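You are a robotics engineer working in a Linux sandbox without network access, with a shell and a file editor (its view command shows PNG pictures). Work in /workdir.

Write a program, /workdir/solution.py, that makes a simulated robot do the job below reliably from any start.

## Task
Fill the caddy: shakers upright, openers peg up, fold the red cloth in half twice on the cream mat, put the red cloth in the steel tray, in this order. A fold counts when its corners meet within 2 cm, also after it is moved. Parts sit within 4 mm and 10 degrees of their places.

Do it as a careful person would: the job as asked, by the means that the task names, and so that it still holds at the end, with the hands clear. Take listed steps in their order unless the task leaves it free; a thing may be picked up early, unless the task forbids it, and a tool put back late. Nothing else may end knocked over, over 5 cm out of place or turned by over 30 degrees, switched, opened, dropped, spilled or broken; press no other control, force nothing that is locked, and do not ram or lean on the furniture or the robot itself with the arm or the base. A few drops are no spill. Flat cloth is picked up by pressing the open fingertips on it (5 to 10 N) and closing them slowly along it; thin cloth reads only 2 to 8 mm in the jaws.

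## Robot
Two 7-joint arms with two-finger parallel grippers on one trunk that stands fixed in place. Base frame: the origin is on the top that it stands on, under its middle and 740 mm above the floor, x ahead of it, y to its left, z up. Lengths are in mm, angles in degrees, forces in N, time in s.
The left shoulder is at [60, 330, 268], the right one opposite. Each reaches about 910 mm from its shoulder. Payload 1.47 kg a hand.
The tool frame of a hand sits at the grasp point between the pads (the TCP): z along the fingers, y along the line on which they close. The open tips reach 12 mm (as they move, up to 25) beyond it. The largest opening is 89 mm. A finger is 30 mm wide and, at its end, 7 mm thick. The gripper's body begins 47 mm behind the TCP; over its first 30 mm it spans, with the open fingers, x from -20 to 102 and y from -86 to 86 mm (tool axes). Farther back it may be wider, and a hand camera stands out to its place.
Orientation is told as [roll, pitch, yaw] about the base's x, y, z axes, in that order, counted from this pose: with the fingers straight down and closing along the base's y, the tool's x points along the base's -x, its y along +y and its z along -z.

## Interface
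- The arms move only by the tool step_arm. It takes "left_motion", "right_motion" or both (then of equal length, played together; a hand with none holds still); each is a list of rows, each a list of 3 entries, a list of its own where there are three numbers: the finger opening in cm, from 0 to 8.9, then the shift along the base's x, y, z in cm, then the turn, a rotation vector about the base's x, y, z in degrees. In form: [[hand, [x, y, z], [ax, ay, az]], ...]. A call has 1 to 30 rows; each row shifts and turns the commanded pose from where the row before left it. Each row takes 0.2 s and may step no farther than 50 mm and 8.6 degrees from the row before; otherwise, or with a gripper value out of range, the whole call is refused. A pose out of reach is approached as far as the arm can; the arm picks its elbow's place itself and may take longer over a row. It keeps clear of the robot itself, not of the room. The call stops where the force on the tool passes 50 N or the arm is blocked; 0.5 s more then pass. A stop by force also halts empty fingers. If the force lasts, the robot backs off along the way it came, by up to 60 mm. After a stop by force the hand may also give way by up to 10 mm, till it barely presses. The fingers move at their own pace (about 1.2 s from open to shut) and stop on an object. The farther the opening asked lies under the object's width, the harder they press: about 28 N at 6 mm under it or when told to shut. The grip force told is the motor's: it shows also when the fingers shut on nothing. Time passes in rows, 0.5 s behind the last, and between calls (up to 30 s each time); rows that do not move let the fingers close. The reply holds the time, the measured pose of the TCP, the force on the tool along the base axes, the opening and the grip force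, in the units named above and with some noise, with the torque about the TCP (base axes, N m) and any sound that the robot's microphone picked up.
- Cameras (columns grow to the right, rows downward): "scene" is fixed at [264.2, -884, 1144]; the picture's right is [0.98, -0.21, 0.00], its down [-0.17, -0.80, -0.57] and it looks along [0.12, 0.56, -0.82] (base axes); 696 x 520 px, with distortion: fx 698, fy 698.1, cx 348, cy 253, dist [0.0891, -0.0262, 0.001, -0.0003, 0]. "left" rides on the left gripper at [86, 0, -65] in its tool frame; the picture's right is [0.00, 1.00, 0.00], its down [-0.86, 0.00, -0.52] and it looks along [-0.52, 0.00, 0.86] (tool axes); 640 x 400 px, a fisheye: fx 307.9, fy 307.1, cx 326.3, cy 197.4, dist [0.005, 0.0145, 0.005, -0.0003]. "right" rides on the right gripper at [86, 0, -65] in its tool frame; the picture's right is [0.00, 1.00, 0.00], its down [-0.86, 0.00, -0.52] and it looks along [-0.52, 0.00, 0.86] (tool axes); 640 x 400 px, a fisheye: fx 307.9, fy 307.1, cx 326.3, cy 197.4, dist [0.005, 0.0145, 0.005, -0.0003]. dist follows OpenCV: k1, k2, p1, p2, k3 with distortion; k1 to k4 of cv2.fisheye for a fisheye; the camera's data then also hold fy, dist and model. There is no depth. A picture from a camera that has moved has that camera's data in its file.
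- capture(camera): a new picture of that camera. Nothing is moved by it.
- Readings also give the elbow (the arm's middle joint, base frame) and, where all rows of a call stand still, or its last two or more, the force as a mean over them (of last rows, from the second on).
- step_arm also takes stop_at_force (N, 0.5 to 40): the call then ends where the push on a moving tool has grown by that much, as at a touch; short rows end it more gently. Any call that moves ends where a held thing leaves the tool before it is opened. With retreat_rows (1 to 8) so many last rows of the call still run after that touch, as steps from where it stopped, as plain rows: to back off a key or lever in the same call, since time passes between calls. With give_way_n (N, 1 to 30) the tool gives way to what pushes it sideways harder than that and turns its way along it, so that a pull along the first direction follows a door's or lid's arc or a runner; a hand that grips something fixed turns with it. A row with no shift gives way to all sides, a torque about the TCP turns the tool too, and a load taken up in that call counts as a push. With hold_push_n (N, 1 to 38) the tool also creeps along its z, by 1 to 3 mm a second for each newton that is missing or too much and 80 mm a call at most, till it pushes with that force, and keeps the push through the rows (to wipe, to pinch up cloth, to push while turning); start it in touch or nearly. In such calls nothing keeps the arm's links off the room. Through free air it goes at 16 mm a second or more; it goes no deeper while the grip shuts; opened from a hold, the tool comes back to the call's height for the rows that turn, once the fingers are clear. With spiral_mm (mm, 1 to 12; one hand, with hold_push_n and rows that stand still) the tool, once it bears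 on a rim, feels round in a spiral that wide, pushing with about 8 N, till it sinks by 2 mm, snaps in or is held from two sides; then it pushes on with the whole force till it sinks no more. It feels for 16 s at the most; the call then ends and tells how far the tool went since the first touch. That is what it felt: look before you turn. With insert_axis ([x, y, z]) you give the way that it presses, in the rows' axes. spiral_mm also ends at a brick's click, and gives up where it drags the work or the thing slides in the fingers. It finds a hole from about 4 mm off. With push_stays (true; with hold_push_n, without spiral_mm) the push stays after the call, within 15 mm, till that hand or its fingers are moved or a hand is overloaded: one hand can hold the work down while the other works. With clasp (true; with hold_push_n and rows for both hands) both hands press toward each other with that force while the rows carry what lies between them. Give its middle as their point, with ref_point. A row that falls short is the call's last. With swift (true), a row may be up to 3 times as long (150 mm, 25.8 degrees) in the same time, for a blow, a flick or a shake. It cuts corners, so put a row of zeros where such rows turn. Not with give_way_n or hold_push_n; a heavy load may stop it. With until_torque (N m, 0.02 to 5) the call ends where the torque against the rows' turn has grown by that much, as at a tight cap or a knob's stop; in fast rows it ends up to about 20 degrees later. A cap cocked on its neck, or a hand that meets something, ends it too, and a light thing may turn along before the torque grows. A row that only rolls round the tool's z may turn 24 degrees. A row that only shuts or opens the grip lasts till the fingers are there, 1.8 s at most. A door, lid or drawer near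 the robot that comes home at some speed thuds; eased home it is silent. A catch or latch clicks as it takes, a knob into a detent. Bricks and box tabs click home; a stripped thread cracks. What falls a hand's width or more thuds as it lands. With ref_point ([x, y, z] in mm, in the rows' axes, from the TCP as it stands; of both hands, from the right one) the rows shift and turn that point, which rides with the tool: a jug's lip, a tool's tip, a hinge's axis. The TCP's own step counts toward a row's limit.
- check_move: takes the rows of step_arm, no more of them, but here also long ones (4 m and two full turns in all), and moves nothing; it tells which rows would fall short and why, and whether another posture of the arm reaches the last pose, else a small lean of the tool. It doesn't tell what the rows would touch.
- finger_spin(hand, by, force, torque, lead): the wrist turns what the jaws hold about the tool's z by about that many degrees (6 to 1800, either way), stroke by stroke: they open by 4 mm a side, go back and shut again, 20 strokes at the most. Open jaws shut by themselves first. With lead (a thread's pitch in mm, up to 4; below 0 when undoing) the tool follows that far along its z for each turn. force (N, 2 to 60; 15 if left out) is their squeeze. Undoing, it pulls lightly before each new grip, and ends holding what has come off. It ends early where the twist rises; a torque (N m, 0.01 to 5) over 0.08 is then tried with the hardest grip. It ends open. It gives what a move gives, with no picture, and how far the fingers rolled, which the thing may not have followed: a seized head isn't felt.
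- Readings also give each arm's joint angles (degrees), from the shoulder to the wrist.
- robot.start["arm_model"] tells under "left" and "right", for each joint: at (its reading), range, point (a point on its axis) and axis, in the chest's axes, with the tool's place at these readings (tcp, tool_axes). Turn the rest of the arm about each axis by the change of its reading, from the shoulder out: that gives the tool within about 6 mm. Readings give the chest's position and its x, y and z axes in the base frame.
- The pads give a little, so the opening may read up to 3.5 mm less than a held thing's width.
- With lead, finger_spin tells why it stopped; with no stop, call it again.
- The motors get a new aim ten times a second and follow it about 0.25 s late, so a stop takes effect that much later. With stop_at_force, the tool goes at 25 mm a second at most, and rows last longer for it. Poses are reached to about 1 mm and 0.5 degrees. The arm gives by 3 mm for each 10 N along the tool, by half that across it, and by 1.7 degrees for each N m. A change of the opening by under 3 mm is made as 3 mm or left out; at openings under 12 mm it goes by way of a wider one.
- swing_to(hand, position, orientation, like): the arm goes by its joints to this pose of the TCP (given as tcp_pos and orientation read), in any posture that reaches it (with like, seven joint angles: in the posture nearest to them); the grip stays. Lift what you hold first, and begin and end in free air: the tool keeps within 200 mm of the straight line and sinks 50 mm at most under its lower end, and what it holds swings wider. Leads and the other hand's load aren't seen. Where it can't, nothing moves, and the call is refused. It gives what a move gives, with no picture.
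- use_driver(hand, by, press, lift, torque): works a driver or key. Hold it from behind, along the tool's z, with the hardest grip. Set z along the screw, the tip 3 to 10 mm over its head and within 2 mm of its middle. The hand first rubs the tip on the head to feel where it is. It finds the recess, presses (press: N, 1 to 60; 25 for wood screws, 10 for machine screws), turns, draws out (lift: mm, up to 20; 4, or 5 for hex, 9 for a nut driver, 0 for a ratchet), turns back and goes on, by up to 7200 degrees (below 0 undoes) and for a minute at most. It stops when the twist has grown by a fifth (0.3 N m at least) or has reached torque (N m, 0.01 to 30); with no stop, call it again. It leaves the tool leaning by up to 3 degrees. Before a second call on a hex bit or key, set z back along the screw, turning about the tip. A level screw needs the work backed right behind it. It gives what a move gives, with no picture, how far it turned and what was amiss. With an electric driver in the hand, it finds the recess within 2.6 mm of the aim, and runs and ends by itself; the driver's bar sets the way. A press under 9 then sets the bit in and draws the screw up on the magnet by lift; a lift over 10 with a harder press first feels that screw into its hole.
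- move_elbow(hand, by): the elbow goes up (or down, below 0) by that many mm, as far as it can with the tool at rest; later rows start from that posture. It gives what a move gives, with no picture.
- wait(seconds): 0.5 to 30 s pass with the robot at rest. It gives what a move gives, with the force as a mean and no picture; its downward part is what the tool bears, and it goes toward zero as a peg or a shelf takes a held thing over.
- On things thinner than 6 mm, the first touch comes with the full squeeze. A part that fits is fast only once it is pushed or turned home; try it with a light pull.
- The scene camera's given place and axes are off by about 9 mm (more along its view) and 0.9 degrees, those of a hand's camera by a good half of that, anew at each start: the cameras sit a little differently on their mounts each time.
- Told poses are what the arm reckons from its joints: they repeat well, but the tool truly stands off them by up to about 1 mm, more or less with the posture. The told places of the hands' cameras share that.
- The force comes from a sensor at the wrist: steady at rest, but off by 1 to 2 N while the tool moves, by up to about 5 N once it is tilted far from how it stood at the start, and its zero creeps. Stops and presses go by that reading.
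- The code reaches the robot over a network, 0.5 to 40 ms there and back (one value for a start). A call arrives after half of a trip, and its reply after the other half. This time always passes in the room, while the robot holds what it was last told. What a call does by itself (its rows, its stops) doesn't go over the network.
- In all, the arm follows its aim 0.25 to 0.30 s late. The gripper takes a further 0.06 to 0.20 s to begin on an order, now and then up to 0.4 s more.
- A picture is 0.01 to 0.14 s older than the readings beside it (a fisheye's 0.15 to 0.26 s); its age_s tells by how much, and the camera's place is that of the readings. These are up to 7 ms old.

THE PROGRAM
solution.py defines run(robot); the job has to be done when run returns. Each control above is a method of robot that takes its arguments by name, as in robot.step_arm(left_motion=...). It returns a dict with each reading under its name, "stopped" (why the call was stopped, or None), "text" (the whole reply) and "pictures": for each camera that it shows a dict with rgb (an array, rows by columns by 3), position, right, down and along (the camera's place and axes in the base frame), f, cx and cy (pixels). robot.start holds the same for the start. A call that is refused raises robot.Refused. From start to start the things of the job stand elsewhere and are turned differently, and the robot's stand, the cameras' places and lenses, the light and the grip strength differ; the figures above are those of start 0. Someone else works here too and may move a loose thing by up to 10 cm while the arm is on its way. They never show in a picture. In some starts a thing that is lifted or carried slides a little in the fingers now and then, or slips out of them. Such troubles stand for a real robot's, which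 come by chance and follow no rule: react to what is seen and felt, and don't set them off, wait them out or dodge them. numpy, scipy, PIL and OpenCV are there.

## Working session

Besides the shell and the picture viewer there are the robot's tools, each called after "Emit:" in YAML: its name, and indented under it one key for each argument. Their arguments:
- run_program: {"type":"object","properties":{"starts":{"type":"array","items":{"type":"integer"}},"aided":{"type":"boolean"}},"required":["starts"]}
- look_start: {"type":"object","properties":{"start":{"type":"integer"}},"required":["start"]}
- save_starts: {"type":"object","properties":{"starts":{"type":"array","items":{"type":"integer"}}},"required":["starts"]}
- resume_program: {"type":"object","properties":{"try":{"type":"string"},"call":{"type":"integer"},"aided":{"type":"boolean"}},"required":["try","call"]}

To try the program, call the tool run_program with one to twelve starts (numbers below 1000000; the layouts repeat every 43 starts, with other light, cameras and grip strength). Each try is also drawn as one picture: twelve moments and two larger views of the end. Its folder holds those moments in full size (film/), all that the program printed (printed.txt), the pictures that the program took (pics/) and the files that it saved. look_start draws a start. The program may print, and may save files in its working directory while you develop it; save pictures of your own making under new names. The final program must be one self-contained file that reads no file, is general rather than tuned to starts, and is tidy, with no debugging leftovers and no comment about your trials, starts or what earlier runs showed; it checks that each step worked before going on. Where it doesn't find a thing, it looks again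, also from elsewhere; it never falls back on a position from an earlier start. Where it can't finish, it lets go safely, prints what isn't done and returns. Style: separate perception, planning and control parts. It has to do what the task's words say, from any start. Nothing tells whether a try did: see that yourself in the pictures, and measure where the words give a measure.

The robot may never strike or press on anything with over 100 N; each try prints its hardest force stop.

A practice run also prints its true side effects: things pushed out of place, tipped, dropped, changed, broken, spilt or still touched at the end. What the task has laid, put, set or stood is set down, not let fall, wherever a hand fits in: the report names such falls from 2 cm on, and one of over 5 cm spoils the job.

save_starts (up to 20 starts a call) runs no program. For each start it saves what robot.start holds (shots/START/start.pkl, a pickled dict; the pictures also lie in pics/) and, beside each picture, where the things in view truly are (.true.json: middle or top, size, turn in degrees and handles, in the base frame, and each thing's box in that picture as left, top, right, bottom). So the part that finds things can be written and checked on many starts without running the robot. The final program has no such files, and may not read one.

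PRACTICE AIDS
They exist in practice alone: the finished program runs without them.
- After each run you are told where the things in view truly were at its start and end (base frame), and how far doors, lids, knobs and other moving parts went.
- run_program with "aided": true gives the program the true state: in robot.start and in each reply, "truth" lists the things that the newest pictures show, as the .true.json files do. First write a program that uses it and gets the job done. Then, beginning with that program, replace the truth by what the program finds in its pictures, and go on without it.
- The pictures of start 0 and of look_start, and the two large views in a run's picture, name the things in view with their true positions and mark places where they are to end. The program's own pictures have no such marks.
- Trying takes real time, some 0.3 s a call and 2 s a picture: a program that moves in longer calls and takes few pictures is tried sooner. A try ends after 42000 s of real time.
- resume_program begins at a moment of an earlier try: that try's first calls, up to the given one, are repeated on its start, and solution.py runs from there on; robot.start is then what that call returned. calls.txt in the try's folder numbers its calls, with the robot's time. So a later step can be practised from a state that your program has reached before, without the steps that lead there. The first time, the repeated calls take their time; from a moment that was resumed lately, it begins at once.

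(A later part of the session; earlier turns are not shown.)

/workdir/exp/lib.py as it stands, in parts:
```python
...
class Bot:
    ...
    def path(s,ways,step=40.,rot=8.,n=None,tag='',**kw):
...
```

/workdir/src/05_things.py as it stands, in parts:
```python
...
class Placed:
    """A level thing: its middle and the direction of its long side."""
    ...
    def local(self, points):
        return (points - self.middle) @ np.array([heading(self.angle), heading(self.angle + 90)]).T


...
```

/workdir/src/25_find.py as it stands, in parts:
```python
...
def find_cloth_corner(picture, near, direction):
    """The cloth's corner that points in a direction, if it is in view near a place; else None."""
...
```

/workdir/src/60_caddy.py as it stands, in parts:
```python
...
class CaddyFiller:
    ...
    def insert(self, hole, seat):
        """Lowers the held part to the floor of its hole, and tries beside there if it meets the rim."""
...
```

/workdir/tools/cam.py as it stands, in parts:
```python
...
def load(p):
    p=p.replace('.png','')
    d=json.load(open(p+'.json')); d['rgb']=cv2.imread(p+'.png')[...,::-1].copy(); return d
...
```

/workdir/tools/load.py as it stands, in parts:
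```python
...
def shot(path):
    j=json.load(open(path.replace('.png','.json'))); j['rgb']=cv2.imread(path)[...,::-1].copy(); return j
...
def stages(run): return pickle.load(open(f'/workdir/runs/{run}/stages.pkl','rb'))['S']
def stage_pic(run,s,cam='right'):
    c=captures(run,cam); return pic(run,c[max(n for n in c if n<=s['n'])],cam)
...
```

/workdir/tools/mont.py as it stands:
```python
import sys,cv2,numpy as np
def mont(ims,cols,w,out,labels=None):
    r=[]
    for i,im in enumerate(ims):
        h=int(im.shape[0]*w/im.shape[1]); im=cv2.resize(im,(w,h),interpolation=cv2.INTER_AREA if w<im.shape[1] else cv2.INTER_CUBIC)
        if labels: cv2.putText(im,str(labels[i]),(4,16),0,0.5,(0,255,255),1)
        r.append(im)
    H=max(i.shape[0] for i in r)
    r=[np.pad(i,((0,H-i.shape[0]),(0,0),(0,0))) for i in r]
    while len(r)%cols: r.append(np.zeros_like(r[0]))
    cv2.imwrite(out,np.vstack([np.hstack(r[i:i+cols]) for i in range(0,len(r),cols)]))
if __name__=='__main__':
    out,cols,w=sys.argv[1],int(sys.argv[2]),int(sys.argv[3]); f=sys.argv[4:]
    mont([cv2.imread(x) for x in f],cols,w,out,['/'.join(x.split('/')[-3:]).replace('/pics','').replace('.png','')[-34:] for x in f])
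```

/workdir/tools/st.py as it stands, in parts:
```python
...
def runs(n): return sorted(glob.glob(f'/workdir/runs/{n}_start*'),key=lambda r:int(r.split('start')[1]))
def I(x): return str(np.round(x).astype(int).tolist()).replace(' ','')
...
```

View /workdir/view/c.png

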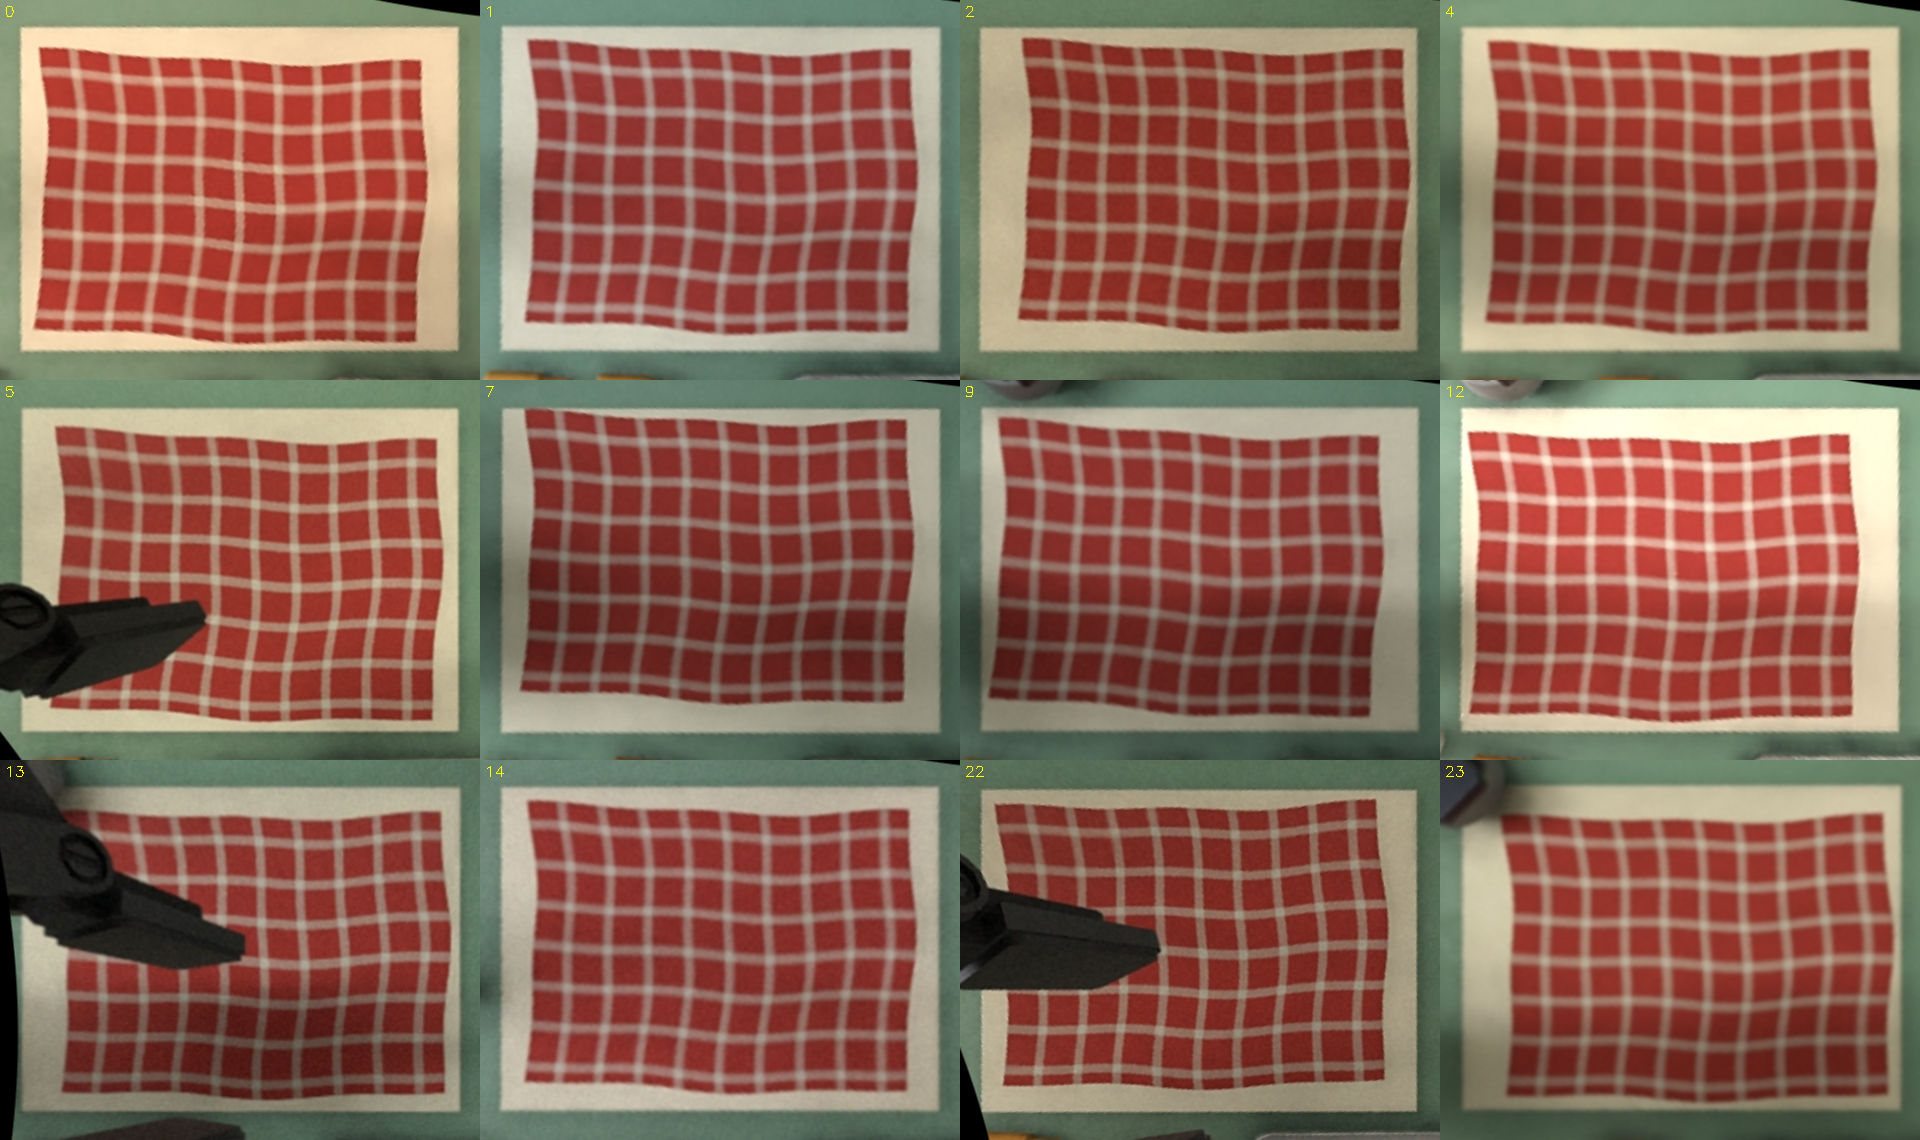

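```bash
cd /workdir; ls runs | sed 's/_start.*//' | uniq -c | tr '\n' ' '; echo; for n in 020 021; do python3 tools/st.py $n 2>&1 | cut -c1-260; done; cat tools/folds.py | head -30; ls exp; cat /tmp/mk.py; cat dev/mock.py | head -80
```

```text
      1 002       1 005       1 006       3 007       4 008      12 009      12 010       4 011      12 012      12 013      12 014      12 015      12 016      12 017      12 018      12 019      12 020      12 021      12 022 
0: f2={'roll':4,'F':6,'as':(20,26,32)}
1: f2={'roll':4,'F':6,'as':(32,32,26)}
3: f2={'roll':2,'F':6,'as':(20,26,32),'rad':0.9}
8: f2={'roll':6,'F':6,'as':(20,26,32)}
11: f2={'roll':4,'F':12,'as':(20,26,32),'ir':85}
15: f2={'roll':4,'F':3,'as':(20,32,26),'ir':85}
16: f2={'roll':6,'F':12,'as':(26,20,26),'rad':0.9}
30: f2={'roll':4,'F':6,'side':1.6,'as':(26,32,26)}
31: f2={'roll':6,'F':6,'side':1.6,'as':(20,32,20),'ir':100}
32: f2={'roll':8,'F':6,'as':(32,26,20),'ir':85}
33: f2={'roll':4,'F':6,'as':(23,29,23),'ir':75}
37: f2={'roll':6,'F':6,'as':(29,23,36)}
0: f2={} h={'roll':8}
1: f2={'roll':11} h={'roll':11}
3: f2={'a':24,'roll':10} h={'roll':8,'a':36}
8: f2={'roll':6} h={'roll':10,'a':36}
11: f2={'a':24,'aim':0} h={'roll':6}
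15: f2={'ir':28,'il':15,'aim':0} h={'roll':8,'a':28}
16: f2={'a':34,'usep':1} h={'roll':8,'twist':20}
30: f2={'roll':11,'a':27,'F':10,'rad':0.88} h={'roll':8,'z':45}
31: f2={'ir':14,'aim':0,'rad':1.0} h={'roll':12,'a':40}
32: f2={'F':3.5,'over':10} h={'roll':8,'a':40,'F':8}
33: f2={'roll':13,'a':27,'aim':0,'over':0} h={'roll':8,'a':54}
37: f2={'ir':28,'il':15,'roll':10,'over':8,'aim':0} h={'roll':6,'a':40}
import sys,glob,pickle,numpy as np,itertools
for run in sorted(sum((glob.glob(f'runs/{r}_start*') for r in sys.argv[1:]),[]),key=lambda r:(r[5:8],int(r.split('start')[1]))):
    S=[pickle.load(open(f,'rb')) for f in sorted(glob.glob(run+'/stage*.pkl'))]
    if not S: continue
    v={k:{a:b for a,b in x.items()} for k,x in S[0]['v'].items() if k!='start'}
    o=run[5:].replace('_start',':')+' '+' '.join(f"{a[:2]}{b}" for x in v.values() for a,b in x.items()).replace(', ',',')
    for i,s in enumerate(S[1:],1):
        c=s['c']
        if i==1: o+=f" |1 L{(c[0]-c[3]).round().astype(int)} R{(c[1]-c[2]).round().astype(int)}"
        else:
            d=(c-c[0]).round().astype(int); o+=f" |{i} {max(np.linalg.norm(a-b) for a,b in itertools.combinations(c,2)):.0f} TI{d[3]} BI{d[2]} BO{d[1]}"
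            if i==3: o+=f" off{(np.mean(s['seen'],0)-s['tray']).round().astype(int)}"
    print(o.replace('[ ','[').replace('  ',' '))
e1.py
e2.py
e3.py
e4.py
lib.py
old_37_fold.py
old_70_cloth.py
# kinematic mock of the control with perception stubbed
import sys,os,pickle; sys.path.insert(0,'/workdir/dev'); sys.path.insert(0,'/tmp'); sys.path.insert(0,'/workdir/tools'); os.chdir('/workdir')
import p, load, mock, numpy as np, time
G=load.G
for st in map(int,sys.argv[1:]):
    start,room,cloth,c=p.setup(st); t=time.time()
    m=mock.Mock(st,G,mock.CL); rig=G['Rig'](m); scout=G['Scout'](rig); scout.room=room; scout.look=lambda:None; scout.park_left(); scout.unwind()
    G['cloth_has_moved']=lambda *a:False; G['find_cloth_corner']=lambda *a:None; G['stripes_angle']=lambda pic,near,angle:angle-8
    f=G['ClothFolder'](rig,scout); n=[0]
    def fc(seen,near,angle):
        n[0]+=1
        return cloth if n[0]==1 else G['Cloth'](G['Placed'](near if n[0]<4 else room.tray.middle,angle).corners(G['SHAPES'][min(n[0]-1,2)].size))
    G['find_cloth']=fc; G['print']=lambda *a: print(*a) if a[0].startswith('!') else None
    f.fold_twice(); f.put_in_tray(); print(st,'ok',round(m.st['time']),round(time.time()-t))
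"""A kinematic stand-in for the robot, to catch slips in the code before a real try."""
import sys,os,json,glob,pickle,numpy as np
from scipy.spatial.transform import Rotation
class Mock:
    class Refused(Exception): pass
    def __init__(s,start,G,cloths):
        s.start=pickle.load(open(f'/workdir/shots/{start}/start.pkl','rb')); s.G=G
        t=json.load(open(glob.glob(f'/workdir/shots/{start}/**/*scene.true.json',recursive=True)[0])); s.T=t if isinstance(t,list) else t['things']
        s.start['truth']=s.T; s.st={k:v for k,v in s.start.items() if k!='pictures'}; s.arms={h:G['Arm'](s.start,h) for h in('left','right')}; s.cloths=cloths; s.pinches=0
        s.st.update(text='',stopped=None); s.cmd={}
    def pose(s,h):
        r,t,y=s.st[h+'_orientation']; return s.G['Pose'](np.array(s.st[h+'_tcp_pos'],float),y,t,r)
    def put(s,h,p,j):
        s.st[h+'_tcp_pos']=p.point.round(1).tolist(); s.st[h+'_orientation']=[round(float(x),1) for x in(p.roll,p.tilt,p.yaw)]; s.st[h+'_joint angles']=j.round(1).tolist()
    def step_arm(s,**kw):
        s.st=dict(s.st); s.pinches+='hold_push_n' in kw and len(kw['right_motion'])!=6
        for h in('left','right'):
            rows=kw.get(h+'_motion')
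            if not rows: continue
            assert 1<=len(rows)<=30; p=s.pose(h); j=np.array(s.st[h+'_joint angles'],float)
            for w,d,r in rows:
                assert 0<=w<=8.9 and np.linalg.norm(d)<=5 and (np.linalg.norm(r)<=8.6),(w,d,r)
                R=Rotation.from_rotvec(r,degrees=True).as_matrix()@p.axes@np.diag([-1.,1,-1]); a,b,c=Rotation.from_matrix(R).as_euler('xyz',degrees=True)
                p=s.G['Pose'](p.point+np.array(d)*10,c,b,a); (j,),(ok,)=s.arms[h]._solve(j[None],[p],np.ones(7),6)
                if not ok or s.arms[h].slack(j)<0: print('MOCK short',h,p,j.round())
            s.put(h,p,j); s.st[h+'_width']=max(w*10,4.5)
        s.st['time']+=len(rows or kw['left_motion'])*.2+.5
        return s.st
    def swing_to(s,hand,position,orientation,like):
        s.st=dict(s.st); s.put(hand,s.G['Pose'](np.array(position),*orientation[::-1]),np.array(like)); return s.st
    def capture(s,camera):
        m=[t for t in s.T if t['name']=='cream mat'][0]; M=s.G['Placed'](np.array(m['top'],float),m['yaw']+90)
        own,hull=s.cloths[0 if s.pinches<2 or (s.pinches==2 and s.st['right_width']<10) else 1]; f=lambda c:M.at(*np.array(c,float).T).tolist()
        return dict(pictures={},truth=[dict(name='red cloth',own_corners=f(own),corners=f(hull),top_z=19)])
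CL=[([(-35,141),(-33,-141),(-31,-141),(-27,141)],[(-35,141),(-33,-141),(160,-141),(160,141)]),([(-35,141),(-33,141),(-31,141),(-27,141)],[(-35,141),(-33,0),(160,0),(160,141)])]
if __name__=='__main__':
    os.makedirs('/tmp/mock',exist_ok=True); os.chdir('/tmp/mock')
    for st in sys.argv[1:]:
        G={}; exec(open('/workdir/solution.py').read(),G); G['run'](Mock(int(st),G,CL)); print(st,[l[:150] for l in open('out.txt') if l.startswith('MOCK')][:3])
```

```bash
cd /workdir; python3 tools/folds.py 016 017 018 2>&1 | cut -c1-220; ls runs/020_start0; tail -3 runs/020_start0/out.txt | cut -c1-300; grep -h "RES\|result\|fold2" runs/020_start*/out.txt | head -40 | cut -c1-200
```

```text
016:0 
016:1 pr5 tw15
016:3 pr20 ro15 c(250,0,200)
016:8 pr35 ro25 br-2 ze22
016:11 pr4 ir7 a40
016:15 ir40 pr5 a60
016:16 a54 pr5 z45
016:30 a71 pr5 tw15 ze22
016:31 a54 c(250,0,200) tw15
016:32 st40 pr5 a40 ze22
016:33 pr4 ir12 ir28 z60
016:37 ov14 pr5 a70
017:0 ir95
017:1 ir95 ay-4 tw20
017:3 ir75 a40
017:8 ir75 ay-4 F9 a54
017:11 ir55 tw0
017:15 ir115 ay-3
Traceback (most recent call last):
  File "/workdir/tools/folds.py", line 5, in <module>
    v={k:{a:b for a,b in x.items()} for k,x in S[0]['v'].items() if k!='start'}
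                         ^^^^^^^
AttributeError: 'int' object has no attribute 'items'
calls.txt
film
film.png
log.pkl
out.txt
pics
printed.txt
solution.py
stages.pkl
#59 capture right
  TRUE f2 [[-7, 113, 5], [-2, 120, 6], [-9, 91, 9], [3, 114, 5]] hull [[-9, -29], [182, -19], [183, 102], [-2, 120]] top 38.0
Done 91.6
    fold2(rig,room,o,k,v['f2']); o,k=stage(rig,room,'f2',('right',))
  File "solution.py", line 1820, in fold2
```

```bash
cd /workdir; for r in runs/020_start* runs/021_start*; do echo -n "${r:5}: "; head -1 $r/out.txt | cut -c1-110 | tr -d "' " | tr '\n' ' '; grep "TRUE f2\|TRUE h\b\|TRUE end" $r/out.txt | python3 -c "
import sys,re,numpy as np
for l in sys.stdin:
    c=np.array(eval(l[l.index('[['):l.index(']]')+2])); d=c-c[3]; print('|',l.split()[1],d[:3,:2].tolist(),c[:,2].tolist(),l.split()[-1],end='')
print()" | tr -d ' '; done; ls runs/020_start0/pics | tail -3
```

```text
020_start0: {f2:{roll:4,F:6,as:(20,26,32)},start:0} |f2[[-10,-1],[-5,6],[-12,-23]][5,6,9,5]38.0
020_start1: {f2:{roll:4,F:6,as:(32,32,26)},start:1} |f2[[-10,2],[12,6],[2,-12]][7,7,9,5]31.0
020_start11: {f2:{roll:4,F:12,as:(20,26,32),ir:85},start:11} |f2[[-11,0],[49,-51],[-54,-163]][6,8,5,5]34.0
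020_start15: {f2:{roll:4,F:3,as:(20,32,26),ir:85},start:15} |f2[[-10,2],[-17,14],[-12,-3]][7,5,11,5]40.0
020_start16: {f2:{roll:6,F:12,as:(26,20,26),rad:0.9},start:16} |f2[[-10,3],[-5,3],[2,-9]][7,8,10,5]28.0
020_start3: {f2:{roll:2,F:6,as:(20,26,32),rad:0.9},start:3} |f2[[-11,-1],[98,-64],[-55,-172]][6,13,5,5]35.0
020_start30: {f2:{roll:4,F:6,side:1.6,as:(26,32,26)},start:30} |f2[[-11,-2],[100,-64],[-54,-159]][6,9,5,5]34.0
020_start31: {f2:{roll:6,F:6,side:1.6,as:(20,32,20),ir:100},start:31} 
020_start32: {f2:{roll:8,F:6,as:(32,26,20),ir:85},start:32} |f2[[-8,5],[-10,22],[-2,12]][7,2,10,5]41.0
020_start33: {f2:{roll:4,F:6,as:(23,29,23),ir:75},start:33} |f2[[-14,-3],[-10,7],[-43,-217]][6,5,6,5]38.0
020_start37: {f2:{roll:6,F:6,as:(29,23,36)},start:37} |f2[[-10,3],[1,8],[1,1]][7,8,10,5]41.0
020_start8: {f2:{roll:6,F:6,as:(20,26,32)},start:8} |f2[[-12,-4],[-14,0],[-8,-19]][5,6,11,5]41.0
021_start0: {f2:{},h:{roll:8},start:0} |f2[[-10,3],[-4,11],[-2,2]][7,7,10,5]26.0|h[[-5,5],[1,11],[4,0]][8,8,10,6]28.0
021_start1: {f2:{roll:11},h:{roll:11},start:1} |f2[[-10,3],[2,-275],[5,-279]][7,9,5,5]17.0|h[[0,0],[-70,-170],[-74,-151]][7,5,5,5]45.0
021_start11: {f2:{a:24,aim:0},h:{roll:6},start:11} |f2[[-9,3],[0,3],[-2,-16]][7,8,9,5]24.0|h[[-6,3],[3,3],[2,-17]][7,8,10,5]22.0
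021_start15: {f2:{ir:28,il:15,aim:0},h:{roll:8,a:28},start:15} |f2[[-8,6],[-2,7],[3,-9]][7,8,11,5]24.0|h[[-6,7],[1,5],[4,-12]][7,8,11,5]23.0
021_start16: {f2:{a:34,usep:1},h:{roll:8,twist:20},start:16} 
021_start3: {f2:{a:24,roll:10},h:{roll:8,a:36},start:3} 
021_start30: {f2:{roll:11,a:27,F:10,rad:0.88},h:{roll:8,z:45},start:30} 
021_start31: {f2:{ir:14,aim:0,rad:1.0},h:{roll:12,a:40},start:31} |f2[[-9,3],[-3,23],[0,19]][7,5,9,5]26.0|h[[-6,5],[4,19],[4,13]][7,26,23,5]26.0
021_start32: {f2:{F:3.5,over:10},h:{roll:8,a:40,F:8},start:32} |f2[[-10,3],[-4,7],[-7,-13]][7,8,9,5]25.0|h[[-9,3],[1,4],[-7,-8]][30,31,18,20]31.0
021_start33: {f2:{roll:13,a:27,aim:0,over:0},h:{roll:8,a:54},start:33} |f2[[-9,4],[-12,-279],[-7,-282]][7,8,5,5]20.0|h[[4,14],[-139,-138],[-141,-137]][33,33,27,18]38.0
021_start37: {f2:{ir:28,il:15,roll:10,over:8,aim:0},h:{roll:6,a:40},start:37} |f2[[-10,2],[-4,19],[-1,13]][7,5,10,5]26.0|h[[-7,1],[3,14],[4,6]][7,28,26,5]28.0
021_start8: {f2:{roll:6},h:{roll:10,a:36},start:8} |f2[[-9,4],[-3,11],[0,3]][7,7,10,5]27.0|h[[-1,4],[-1,8],[0,-2]][14,17,17,6]26.0
068_right.png
073_right.json
073_right.png
```

```bash
cd /workdir; for r in runs/018_start* runs/017_start* runs/016_start*; do echo -n "${r:5}: "; grep -m1 "{" $r/out.txt $r/printed.txt -h 2>/dev/null| head -1 | cut -c1-140 | tr -d "' " | tr '\n' ' '; python3 - $r <<'E'
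import sys,glob,pickle,numpy as np
for f in sorted(glob.glob(sys.argv[1]+'/stage*.pkl')):
    D=pickle.load(open(f,'rb'))
    for s in (D['S'] if 'S' in D else [D]):
        if 'c' in s and np.linalg.norm(s['c'][0]-s['c'][1])<100: print('|',s.get('tag',f[-5]),str(np.round(s['c'][:3,:2]-s['c'][3,:2]).astype(int).tolist()).replace(' ',''),np.round(s.get('z',0)),end='')
print()
E
done 2>&1 | cut -c1-300
```

```text
018_start0: {f2:{},h:{},start:0} | hang [[-27,-27],[-20,-30],[-36,-16]] [272.  25.   6. 266.]| near [[-28,4],[-26,36],[-42,71]] [32.  5.  5.  7.]| open [[-37,43],[-33,54],[-49,88]] [8. 5. 5. 7.]| f2 [[-37,43],[-33,54],[-49,88]] [8. 5. 5. 7.]| hlift [[-30,65],[-43,62],[-60,96]] [8. 5. 5. 7.]| hdown [
018_start1: {f2:{deep:220},h:{},start:1} | hang [[-220,-49],[-211,-52],[-132,-25]] [270.  23.   5.  88.]| near [[-239,-6],[-282,5],[-196,46]] [31.  5.  5.  7.]| open [[-233,-18],[-283,-36],[-202,14]] [7. 5. 5. 6.]| f2 [[-232,-19],[-282,-37],[-201,13]] [7. 5. 5. 6.]| hlift [[-217,-6],[-272,-26],[-193
018_start11: {f2:{one:0},h:{twist:0,a:52},start:11} | hang [[-196,53],[-193,61],[-106,99]] [272.  26.   5.  98.]| laid [[-201,61],[-195,39],[-110,117]] [261.  15.   5.  82.]| near [[-226,22],[-240,86],[-150,121]] [205.   5.   5.  19.]| open [[-205,110],[-246,106],[-152,138]] [15.  5.  5.  5.]| f2 [[
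018_start15: {f2:{over:12,deep:190},h:{},start:15} | hang [[-232,29],[-217,-7],[-210,-17]] [216.   8.   5.  62.]| laid [[-221,-31],[-221,14],[-201,7]] [188.   5.   5.   5.]| near [[-236,-62],[-248,-12],[-229,-20]] [33.  5.  5.  5.]| open [[-218,-76],[-239,-76],[-219,-79]] [10.  5.  5.  6.]| f2 [[-21
018_start16: {f2:{over:0,deep:190},h:{twist:0},start:16} | hang [[-236,-63],[-244,-53],[-103,-87]] [272.  27.   5. 135.]| near [[-192,-27],[-240,-18],[-102,23]] [31.  5.  5. 31.]| open [[-176,-9],[-242,-40],[-110,17]] [ 5.  5.  5. 16.]| f2 [[-178,-7],[-244,-38],[-112,19]] [ 5.  5.  5. 23.]| hlift [[
018_start3: {f2:{brush:40},h:{a:52},start:3} | hang [[-194,67],[-186,53],[-101,89]] [272.  27.   5.  90.]| open [[-208,16],[-268,-25],[-190,25]] [5. 5. 5. 6.]| f2 [[-212,-17],[-263,-67],[-192,-5]] [5. 5. 5. 6.]| hlift [[-221,21],[-269,-18],[-189,32]] [5. 5. 5. 6.]| hdown [[-41,-219],[1,-264],[-163,-
018_start30: {f2:{br:55,step:18},h:{a:52},start:30} | hang [[-196,69],[-198,83],[-108,128]] [273.  27.   5. 100.]| near [[-213,45],[-256,50],[-167,135]] [33.  5. 22.  6.]| open [[-210,50],[-263,19],[-182,122]] [ 5.  5. 17.  6.]| f2 [[-210,50],[-263,19],[-182,121]] [ 5.  5. 18.  6.]
018_start31: {f2:{br:55,deep:200,ly:-4},h:{},start:31} | hang [[-140,-43],[-132,-31],[-66,-6]] [272.  23.   5. 123.]| near [[-109,-2],[-143,0],[-96,48]] [32.  5.  5. 26.]| open [[-98,27],[-139,-6],[-95,45]] [ 5.  5.  5. 16.]| f2 [[-98,26],[-139,-6],[-95,45]] [ 5.  5.  5. 16.]| hlift [[-80,26],[-139,
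018_start32: {f2:{lean:-12,deep:190},h:{twist:0},start:32} | hang [[-171,57],[-164,86],[-98,92]] [272.  27.   5.  73.]| near [[-161,43],[-188,75],[-128,106]] [32.  5.  5.  5.]| open [[-159,72],[-186,86],[-138,98]] [12.  5.  5.  5.]| f2 [[-159,62],[-187,82],[-139,95]] [13.  5.  5.  5.]
018_start33: {f2:{a:39,brush:40,deep:190},h:{a:52,twist:0},start:33} | hang [[-225,-14],[-221,5],[-89,-50]] [273.  27.   5. 153.]| laid [[-178,-49],[-183,-49],[-40,-61]] [251.   6.   5. 111.]| near [[-178,-52],[-185,-29],[-41,-59]] [246.   5.   5. 106.]| open [[-129,6],[-203,-13],[-62,-9]] [ 7.  5. 
018_start37: {f2:{ir:14,il:18,br:20},h:{},start:37} | hang [[-234,25],[-230,56],[-177,69]] [270.  29.   5. 116.]| open [[-133,70],[-150,94],[-111,90]] [17.  5.  5.  5.]| f2 [[-130,85],[-152,114],[-109,94]] [21.  1.  5.  5.]| hlift [[-124,76],[-153,98],[-100,93]] [23.  1.  5.  5.]| hdown [[-112,121],
018_start8: {f2:{deep:220,brush:40},h:{twist:0},start:8} | hang [[-33,-27],[-17,-29],[-36,-18]] [270.  23.   6. 262.]
017_start0: {f2:{ir:95},h:{},start:0} | near [[-10,1],[3,-64],[12,-75]] [ 6. 47. 42.  5.]| open [[-10,1],[-7,-43],[-4,-58]] [ 6. 17. 15.  5.]| f2 [[-10,1],[-6,29],[-5,22]] [7. 5. 8. 5.]| hlift [[-10,1],[-7,29],[-1,19]] [ 7.  5. 11.  5.]| hdown [[-9,3],[7,28],[8,12]] [32. 42. 45. 25.]| h [[-9,2],[7,2
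017_start1: {f2:{ir:95,ay:-4},h:{twist:20},start:1} | near [[-9,3],[-9,-39],[-5,-50]] [ 7. 33. 33.  5.]| open [[-9,3],[-6,-21],[-3,-31]] [ 7.  8. 10.  5.]| f2 [[-9,3],[-7,-22],[-4,-31]] [ 7.  8. 11.  5.]| hlift [[-9,3],[-8,-21],[-5,-31]] [ 7.  8. 11.  5.]| hdown [[-7,4],[-4,-21],[0,-32]] [ 7.  8. 10
017_start11: {f2:{ir:55},h:{twist:0},start:11} | near [[-10,3],[1,-76],[7,-75]] [ 6. 49. 47.  5.]| open [[-10,4],[-8,-22],[6,-35]] [ 6. 34. 32.  5.]| f2 [[-10,4],[-7,3],[10,-22]] [ 6.  8. 22.  5.]| hlift [[-10,4],[-6,2],[10,-23]] [ 6.  8. 22.  5.]| hdown [[-9,4],[-5,2],[12,-24]] [ 6.  8. 21.  5.]| h
017_start15: {f2:{ir:115,ay:-3},h:{},start:15} 
017_start16: {f2:{ir:60,both:1,il:10,tilt:9},h:{},start:16,end:135} | near [[-12,4],[14,-41],[0,-65]] [ 6. 55. 43.  5.]| open [[-11,4],[10,-18],[7,-46]] [ 6. 41. 38.  5.]| f2 [[-11,4],[-5,-3],[-2,-31]] [ 6. 12. 24.  5.]| hlift [[-11,4],[-6,-3],[-3,-30]] [ 6. 12. 24.  5.]| hdown [[-7,7],[-5,-1],[-4,-
017_start3: {f2:{ir:75},h:{a:40},start:3} | near [[-9,3],[13,-64],[17,-63]] [ 7. 56. 56.  5.]| open [[-9,4],[8,3],[13,-26]] [ 7. 27. 39.  5.]| f2 [[-9,4],[7,16],[9,-11]] [ 7.  7. 23.  5.]| hlift [[-10,3],[6,15],[9,-10]] [ 7.  7. 22.  5.]| hdown [[-9,3],[6,16],[11,-10]] [ 7.  7. 19.  5.]| h [[-9,2],[
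017_start30: {f2:{a:71,rel:62.0,both:1},h:{},start:30} | near [[-8,7],[-12,-87],[-3,-119]] [ 7. 33. 18.  5.]| open [[-8,8],[-18,-66],[-12,-94]] [ 6. 18. 20.  5.]| f2 [[-8,8],[-11,18],[-12,-94]] [ 6.  6. 20.  5.]| hlift [[-7,8],[-10,19],[-12,-94]] [ 6.  6. 19.  5.]| hdown [[-1,5],[-3,17],[-31,-88]] [
017_start31: {f2:{a:71,rel:62.0,ir:70},h:{},start:31} | near [[-9,3],[-6,-41],[29,-267]] [ 7. 46.  7.  5.]| open [[-9,4],[-8,-50],[24,-270]] [ 7. 23.  9.  5.]| f2 [[-9,3],[4,24],[25,-266]] [ 6.  6. 19.  5.]| hlift [[-9,4],[5,25],[22,-264]] [ 6.  5. 21.  5.]| hdown [[-5,5],[11,17],[-80,-130]] [ 7. 26
017_start32: {f2:{a:71,rel:75.0,ir:20},h:{},start:32} | near [[-9,3],[11,-37],[14,-37]] [ 7. 37. 33.  5.]| open [[-9,3],[-10,-46],[-5,-58]] [ 7. 20. 11.  5.]| f2 [[-9,3],[-13,-29],[-5,-56]] [ 7. 18. 12.  5.]| hlift [[-8,4],[-11,-31],[-1,-55]] [ 7. 16. 13.  5.]| hdown [[-7,4],[-15,-28],[-20,-44]] [36
017_start33: {f2:{a:62,rel:62.0,both:1,F:9},h:{},start:33} | near [[-9,1],[32,-39],[42,-39]] [ 7. 36. 34.  5.]| open [[-9,2],[8,-38],[12,-50]] [ 7. 19. 12.  5.]| f2 [[-9,2],[7,24],[13,-49]] [ 7. 16. 13.  5.]| hlift [[-9,3],[7,24],[12,-49]] [ 7. 16. 13.  5.]
017_start37: {f2:{ir:30,rel:40.0},h:{},start:37} | near [[-9,4],[8,-47],[-3,-50]] [ 7. 53. 30.  5.]| open [[-9,4],[-1,-5],[-4,-16]] [ 7. 23. 26.  5.]| f2 [[-8,5],[0,3],[-2,-6]] [ 7.  8. 19.  5.]| hlift [[-8,4],[1,2],[0,-10]] [ 7. 10. 20.  5.]| hdown [[-6,6],[3,3],[1,-9]] [ 7.  8. 19.  5.]| h [[-6,5]
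017_start8: {f2:{ir:75,ay:-4,F:9},h:{a:54},start:8} | near [[-9,5],[39,-58],[18,-55]] [ 7. 83. 59.  5.]| open [[-8,6],[29,-66],[28,-58]] [ 2. 64. 59.  2.]| f2 [[-8,7],[16,-61],[17,-39]] [ 3. 63. 50.  1.]| hlift [[-8,6],[47,26],[25,-9]] [ 3.  1. 29.  1.]| hdown [[-8,6],[47,25],[25,-9]] [ 3.  1. 29.  
016_start0: {f2:{},h:{},start:0} | near [[-9,4],[-21,-60],[-18,-61]] [ 7. 35. 29.  5.]| open [[-8,4],[-15,-44],[-13,-47]] [ 7. 35. 30.  5.]| f2 [[-9,5],[-15,1],[-14,-9]] [ 7. 16. 21.  5.]| hlift [[-9,4],[-14,0],[-9,-10]] [ 7. 16. 21.  5.]| hdown [[-2,5],[-4,2],[-2,-14]] [ 7. 16. 22.  5.]| h [[-2,5],
016_start1: {f2:{press:5},h:{twist:15},start:1} | near [[-9,3],[-8,-58],[-3,-58]] [ 7. 35. 30.  5.]| open [[-9,3],[-6,-46],[6,-46]] [ 6. 41. 37.  5.]| pressed [[-10,2],[-8,-6],[6,-11]] [7. 9. 9. 5.]| f2 [[-9,2],[-8,-8],[6,-15]] [ 5. 15. 20.  4.]| hlift [[-9,3],[-8,-7],[5,-14]] [ 4. 14. 19.  3.]| hdo
016_start11: {f2:{press:4,iron:7},h:{a:40},start:11} | near [[-10,4],[-11,-60],[-5,-60]] [ 7. 35. 29.  5.]| open [[-9,5],[-10,-43],[-3,-42]] [ 6. 41. 38.  5.]| pressed [[-8,4],[-12,2],[-5,-5]] [5. 6. 7. 4.]| ironed [[-8,5],[-12,3],[-5,-4]] [1. 2. 5. 1.]| f2 [[-9,5],[-13,2],[-6,-8]] [ 4. 14. 21.  3.]
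016_start15: {f2:{ir:40,press:5},h:{a:60},start:15} | near [[-9,4],[-1,-69],[2,-60]] [ 7. 40. 31.  5.]| open [[-9,6],[-15,-43],[-8,-49]] [ 5. 43. 36.  4.]| pressed [[-8,6],[-15,-6],[-7,-17]] [ 4. 12. 12.  3.]| f2 [[-8,6],[-16,-6],[-8,-20]] [ 5. 11. 19.  4.]| hlift [[-8,6],[-16,-6],[-8,-21]] [ 6. 12.
016_start16: {f2:{a:54,press:5},h:{z:45},start:16} | near [[-9,5],[-7,-79],[0,-91]] [ 7. 46. 16.  5.]| open [[-9,6],[-5,-64],[-5,-79]] [ 5. 38. 15.  4.]| pressed [[-10,3],[-4,-1],[19,-79]] [ 3.  5. 27.  2.]| f2 [[-10,3],[-4,-4],[18,-78]] [ 5. 18. 23.  4.]| hlift [[-9,5],[-2,0],[7,-10]] [3. 8. 8. 1.]
016_start3: {f2:{press:20,rows:15},h:{c:(250,0,200)},start:3} | near [[-9,4],[-11,-64],[-5,-64]] [ 7. 34. 31.  5.]| open [[-8,5],[-6,-53],[-3,-53]] [ 6. 28. 25.  5.]| pressed [[-8,4],[-10,0],[-3,-1]] [0. 1. 3. 0.]| f2 [[-8,3],[-11,-4],[-4,-12]] [ 3. 15. 18.  2.]| hlift [[-8,4],[-11,-4],[-2,-13]] [ 2
016_start30: {f2:{a:71,press:5},h:{twist:15,zend:22},start:30} | open [[-10,7],[-1,-73],[24,-148]] [ 6. 16. 17.  5.]| pressed [[-11,2],[19,-59],[74,-120]] [ 7. 13. 17.  5.]| f2 [[-12,2],[20,-58],[74,-119]] [ 6. 13. 16.  5.]
016_start31: {f2:{a:54},h:{c:(250,0,200),twist:15},start:31} | near [[-8,5],[-16,-73],[-6,-89]] [ 7. 42. 22.  5.]| open [[-8,5],[-14,-64],[-4,-76]] [ 7. 31. 13.  5.]| f2 [[-10,2],[-11,-3],[20,-70]] [ 7. 17. 20.  5.]| hlift [[-9,0],[-9,-5],[34,-65]] [ 7. 17. 27.  5.]| hdown [[-3,5],[-4,-1],[3,-77]] [
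016_start32: {f2:{step:40,press:5},h:{a:40,zend:22},start:32} | near [[-9,3],[-6,-58],[-1,-58]] [ 7. 35. 32.  5.]| open [[-9,3],[6,-44],[13,-43]] [ 7. 44. 42.  5.]| pressed [[-9,3],[-4,0],[5,-3]] [6. 7. 8. 5.]| f2 [[-9,2],[-4,-2],[5,-8]] [ 7. 15. 20.  5.]| hlift [[-8,3],[-3,-2],[6,-8]] [ 7. 15. 20. 
016_start33: {f2:{press:4,iron:12,ir:28},h:{z:60},start:33} | near [[-9,6],[-14,-71],[-5,-64]] [ 7. 40. 33.  5.]| open [[-9,7],[-9,-52],[2,-51]] [ 6. 29. 27.  5.]| pressed [[-10,6],[-11,0],[2,-8]] [ 5. 11.  7.  4.]| ironed [[-9,6],[-11,1],[2,-7]] [1. 5. 5. 1.]| f2 [[-10,5],[-12,0],[1,-10]] [ 2. 11. 
016_start37: {f2:{over:14,press:5},h:{a:70},start:37} | near [[-10,3],[-4,-49],[0,-49]] [ 7. 35. 31.  5.]| open [[-9,4],[-10,-38],[-5,-40]] [ 7. 43. 39.  5.]| pressed [[-9,4],[-15,0],[-7,-6]] [5. 6. 7. 4.]| f2 [[-10,4],[-16,-1],[-7,-9]] [ 7. 14. 19.  5.]| hlift [[-9,4],[-14,-2],[-5,-10]] [ 7. 15. 18
016_start8: {f2:{press:35,rows:25,brush:-2},h:{zend:22},start:8} | near [[-10,3],[-14,-65],[-8,-65]] [ 7. 35. 31.  5.]| open [[-9,4],[-6,-43],[-1,-46]] [ 6. 43. 38.  5.]| pressed [[-10,4],[-12,-3],[-4,-6]] [0. 1. 3. 0.]| f2 [[-10,1],[-13,-5],[-5,-11]] [ 3. 13. 16.  2.]| hlift [[-10,3],[-13,-4],[-3,-
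```

```bash
cd /workdir; cat > /tmp/a.py <<'E'
import sys; sys.path.insert(0,'/workdir/tools')
from load import *
from st import runs,I,loc
from mont import mont
ims=[];lab=[]
for r in runs('022'):
    run=r.split('/')[-1]
    try: S=stages(run)
    except Exception: continue
    k=0
    for s in S:
        if s['tag']!='pre': continue
        p=stage_pic(run,s); mat=Placed(**s['mat']); C=s['seen_cloth']; o=f"{run[9:]} {k}"
        for i,turn in enumerate((-135,-45,45,135)):
            c=find_cloth_corner(p,C[i],mat.angle+turn)
            if c is not None:
                t=s['c'][[1,2,3,0]][i] if k==0 else s['c'][2] if i==0 else mat.local(c)
                o+=f" c{i} d{I(mat.local(c)-mat.local(C[i]))} e{I(mat.local(c)-t)}"
        print(o)
        if run[9:] in('4','13','14'): ims.append(p.shot['rgb'][...,::-1].copy()); lab.append(run[9:])
        k+=1
mont(ims,4,480,'/workdir/view/c.png',lab)
E
python3 /tmp/a.py
```

```text
0 0 c1 d[4,1] e[4,0]
0 1 c0 d[-8,-1] e[-4,-1] c1 d[19,2] e[0,0] c2 d[12,13] e[0,0]
1 0 c0 d[-2,1] e[-1,-2] c1 d[0,2] e[2,2]
2 0 c0 d[1,0] e[-2,-2] c1 d[5,0] e[0,-2]
2 1 c0 d[0,-1] e[-3,-1] c1 d[18,3] e[0,0] c2 d[11,14] e[0,0]
2 2 c1 d[-5,0] e[0,0] c3 d[-6,-5] e[0,0]
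4 0 c0 d[-1,1] e[-2,0] c1 d[0,0] e[-1,-3]
4 1 c0 d[-1,-1] e[-6,-1] c1 d[19,2] e[0,0] c2 d[9,10] e[0,0]
4 2 c1 d[6,2] e[0,0] c3 d[5,-2] e[0,0]
7 0 c0 d[-1,0] e[-3,-2] c1 d[3,2] e[2,-2]
7 1 c0 d[-2,-1] e[-8,0] c1 d[20,3] e[0,0] c2 d[10,11] e[0,0]
7 2 c0 d[-30,-1] e[-46,-126] c1 d[-1,0] e[0,0] c3 d[4,-1] e[0,0]
9 0 c0 d[-3,-4] e[0,-1] c1 d[4,0] e[1,-2]
9 1 c0 d[0,-2] e[-3,-1] c1 d[16,3] e[0,0] c2 d[9,10] e[0,0]
12 0 c0 d[-3,-1] e[-4,-1] c1 d[3,-1] e[0,-1]
12 1 c0 d[0,-4] e[-5,0] c1 d[20,2] e[0,0] c2 d[9,10] e[0,0]
13 0 c0 d[-5,-2] e[4,-2] c1 d[-1,-1] e[0,0]
14 0 c0 d[-1,0] e[-1,0] c1 d[0,1] e[0,1]
14 1 c0 d[-3,-3] e[-5,0] c1 d[11,2] e[0,0] c2 d[8,8] e[0,0]
14 2 c1 d[-1,2] e[0,0] c3 d[5,-5] e[0,0]
23 0 c0 d[-9,1] e[-2,0] c1 d[-1,-1] e[3,0]
```

View /workdir/view/c.png

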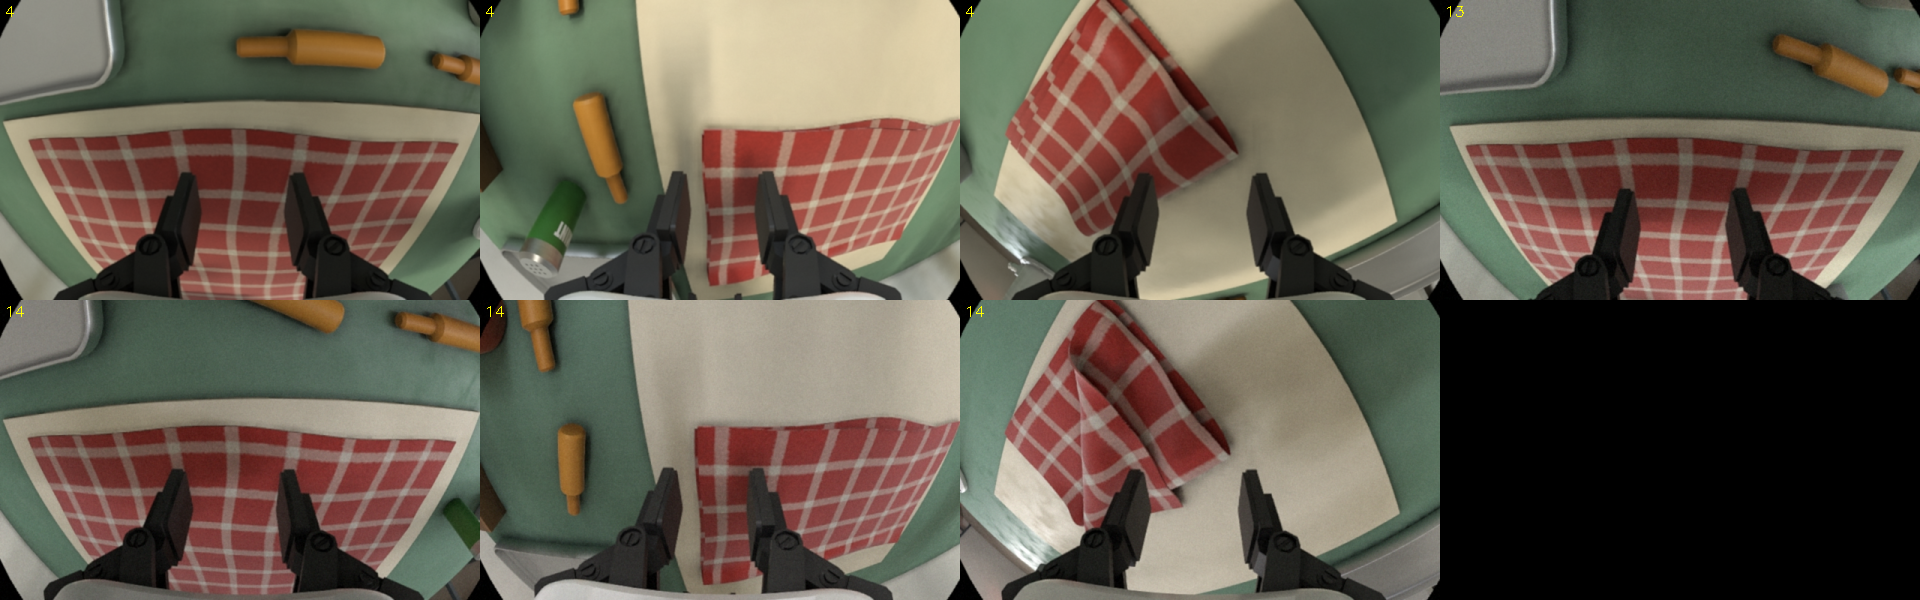

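```bash
cd /workdir; for r in 9 12; do grep -B4 -m1 REFUSED runs/022_start$r/out.txt | sed 's/ F\[[^]]*\]//g; s/step_arm/s/' | cut -c1-330; done; grep -B5 -m1 "STOP" runs/022_start13/out.txt | sed 's/ F\[[^]]*\]//g; s/step_arm/s/' | cut -c1-330; grep -h REFUSED runs/0*/out.txt | sed 's/^#[0-9]* //' | cut -c1-150 | sort | uniq -c | sort -rn | head
```

```text
#80 [196.6] s8  r p[432.1, -138.5, 179.7] o[-0.5, -0.1, -9.5] w25.2 g0.0 j[-66, 39, 103, 129, -42, 68, -111] (8s)
#81 [199.8] s13  l p[280.1, 290.0, 330.1] o[-0.2, -0.4, -60.1] w25.2 g0.1 j[-11, -52, 12, 140, 10, 92, 116] (9s)
#82 [201.0] swing_to {'hand': 'left', 'position': [280.1, 290.0, 330.1], 'like': [10.28, -50.75, 0.0, 139.9, 0.0, 90.85, 130.29], 'orientation': [-0.2, -0.4, -60.1]} l p[280.0, 290.1, 329.9] o[-0.3, -0.4, -60.2] w25.2 g0.0 j[12, -51, -1, 140, 0, 91, 131] (5s)
#83 [204.5] s10  r p[333.3, 47.5, 221.9] o[0.2, 19.0, -59.9] w25.2 g0.2 j[-49, 27, 103, 126, -12, 53, -60] (10s)
#84 swing_to REFUSED it found no way there; nothing moved
#85 [204.2] s8  r p[428.0, -142.0, 179.9] o[0.2, 0.2, -8.7] w24.8 g0.1 j[-67, 42, 104, 130, -44, 69, -110] (7s)
#86 [207.4] s13  l p[279.4, 289.7, 330.4] o[0.1, 0.3, -60.2] w25.2 g0.0 j[-10, -52, 12, 140, 9, 92, 118] (10s)
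#87 [208.6] swing_to {'hand': 'left', 'position': [279.4, 289.7, 330.4], 'like': [10.37, -50.74, 0.0, 139.85, -0.01, 90.88, 130.37], 'orientation': [0.1, 0.3, -60.2]} l p[279.3, 289.8, 330.3] o[0.0, 0.3, -60.2] w25.2 g0.0 j[12, -51, -1, 140, -1, 91, 131] (4s)
#88 [211.3] s10  r p[329.1, 46.9, 221.5] o[-0.4, 18.9, -60.1] w24.8 g0.0 j[-48, 28, 103, 126, -12, 53, -59] (7s)
#89 swing_to REFUSED it found no way there; nothing moved
#69 capture right
  moved? 708 11030
! Trying again, because the cloth has moved.
#70 [182.1] s6  l p[492.8, 68.7, 180.3] o[-8.9, 0.2, -138.5] w36.8 g0.1 j[-26, 39, 74, 101, -38, 80, 100] | r p[373.9, -22.9, 180.8] o[8.9, -0.2, 41.4] w36.8 g0.0 j[-47, 44, 99, 126, -39, 65, -149] (4s)
#71 [185.5] s14  l p[280.3, 289.8, 329.1] o[-0.1, 0.0, -60.3] w36.8 g0.1 j[-119, 61, 153, 138, -23, 99, 164] (7s)
#72 [188.7] swing_to {'hand': 'left', 'position': [280.3, 289.8, 329.1], 'like': [10.31, -50.74, 0.0, 139.87, 0.0, 90.87, 130.31], 'orientation': [-0.1, 0.0, -60.3]} l p[241.8, 209.6, 279.5] o[-58.3, 0.8, -86.5] w36.8 g0.1 j[-79, 36, 105, 125, 5, 112, 138] (7s) STOP stopped (left hand): the arm was blocked; the commanded pose is
      4 swing_to REFUSED it found no way there; nothing moved
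```

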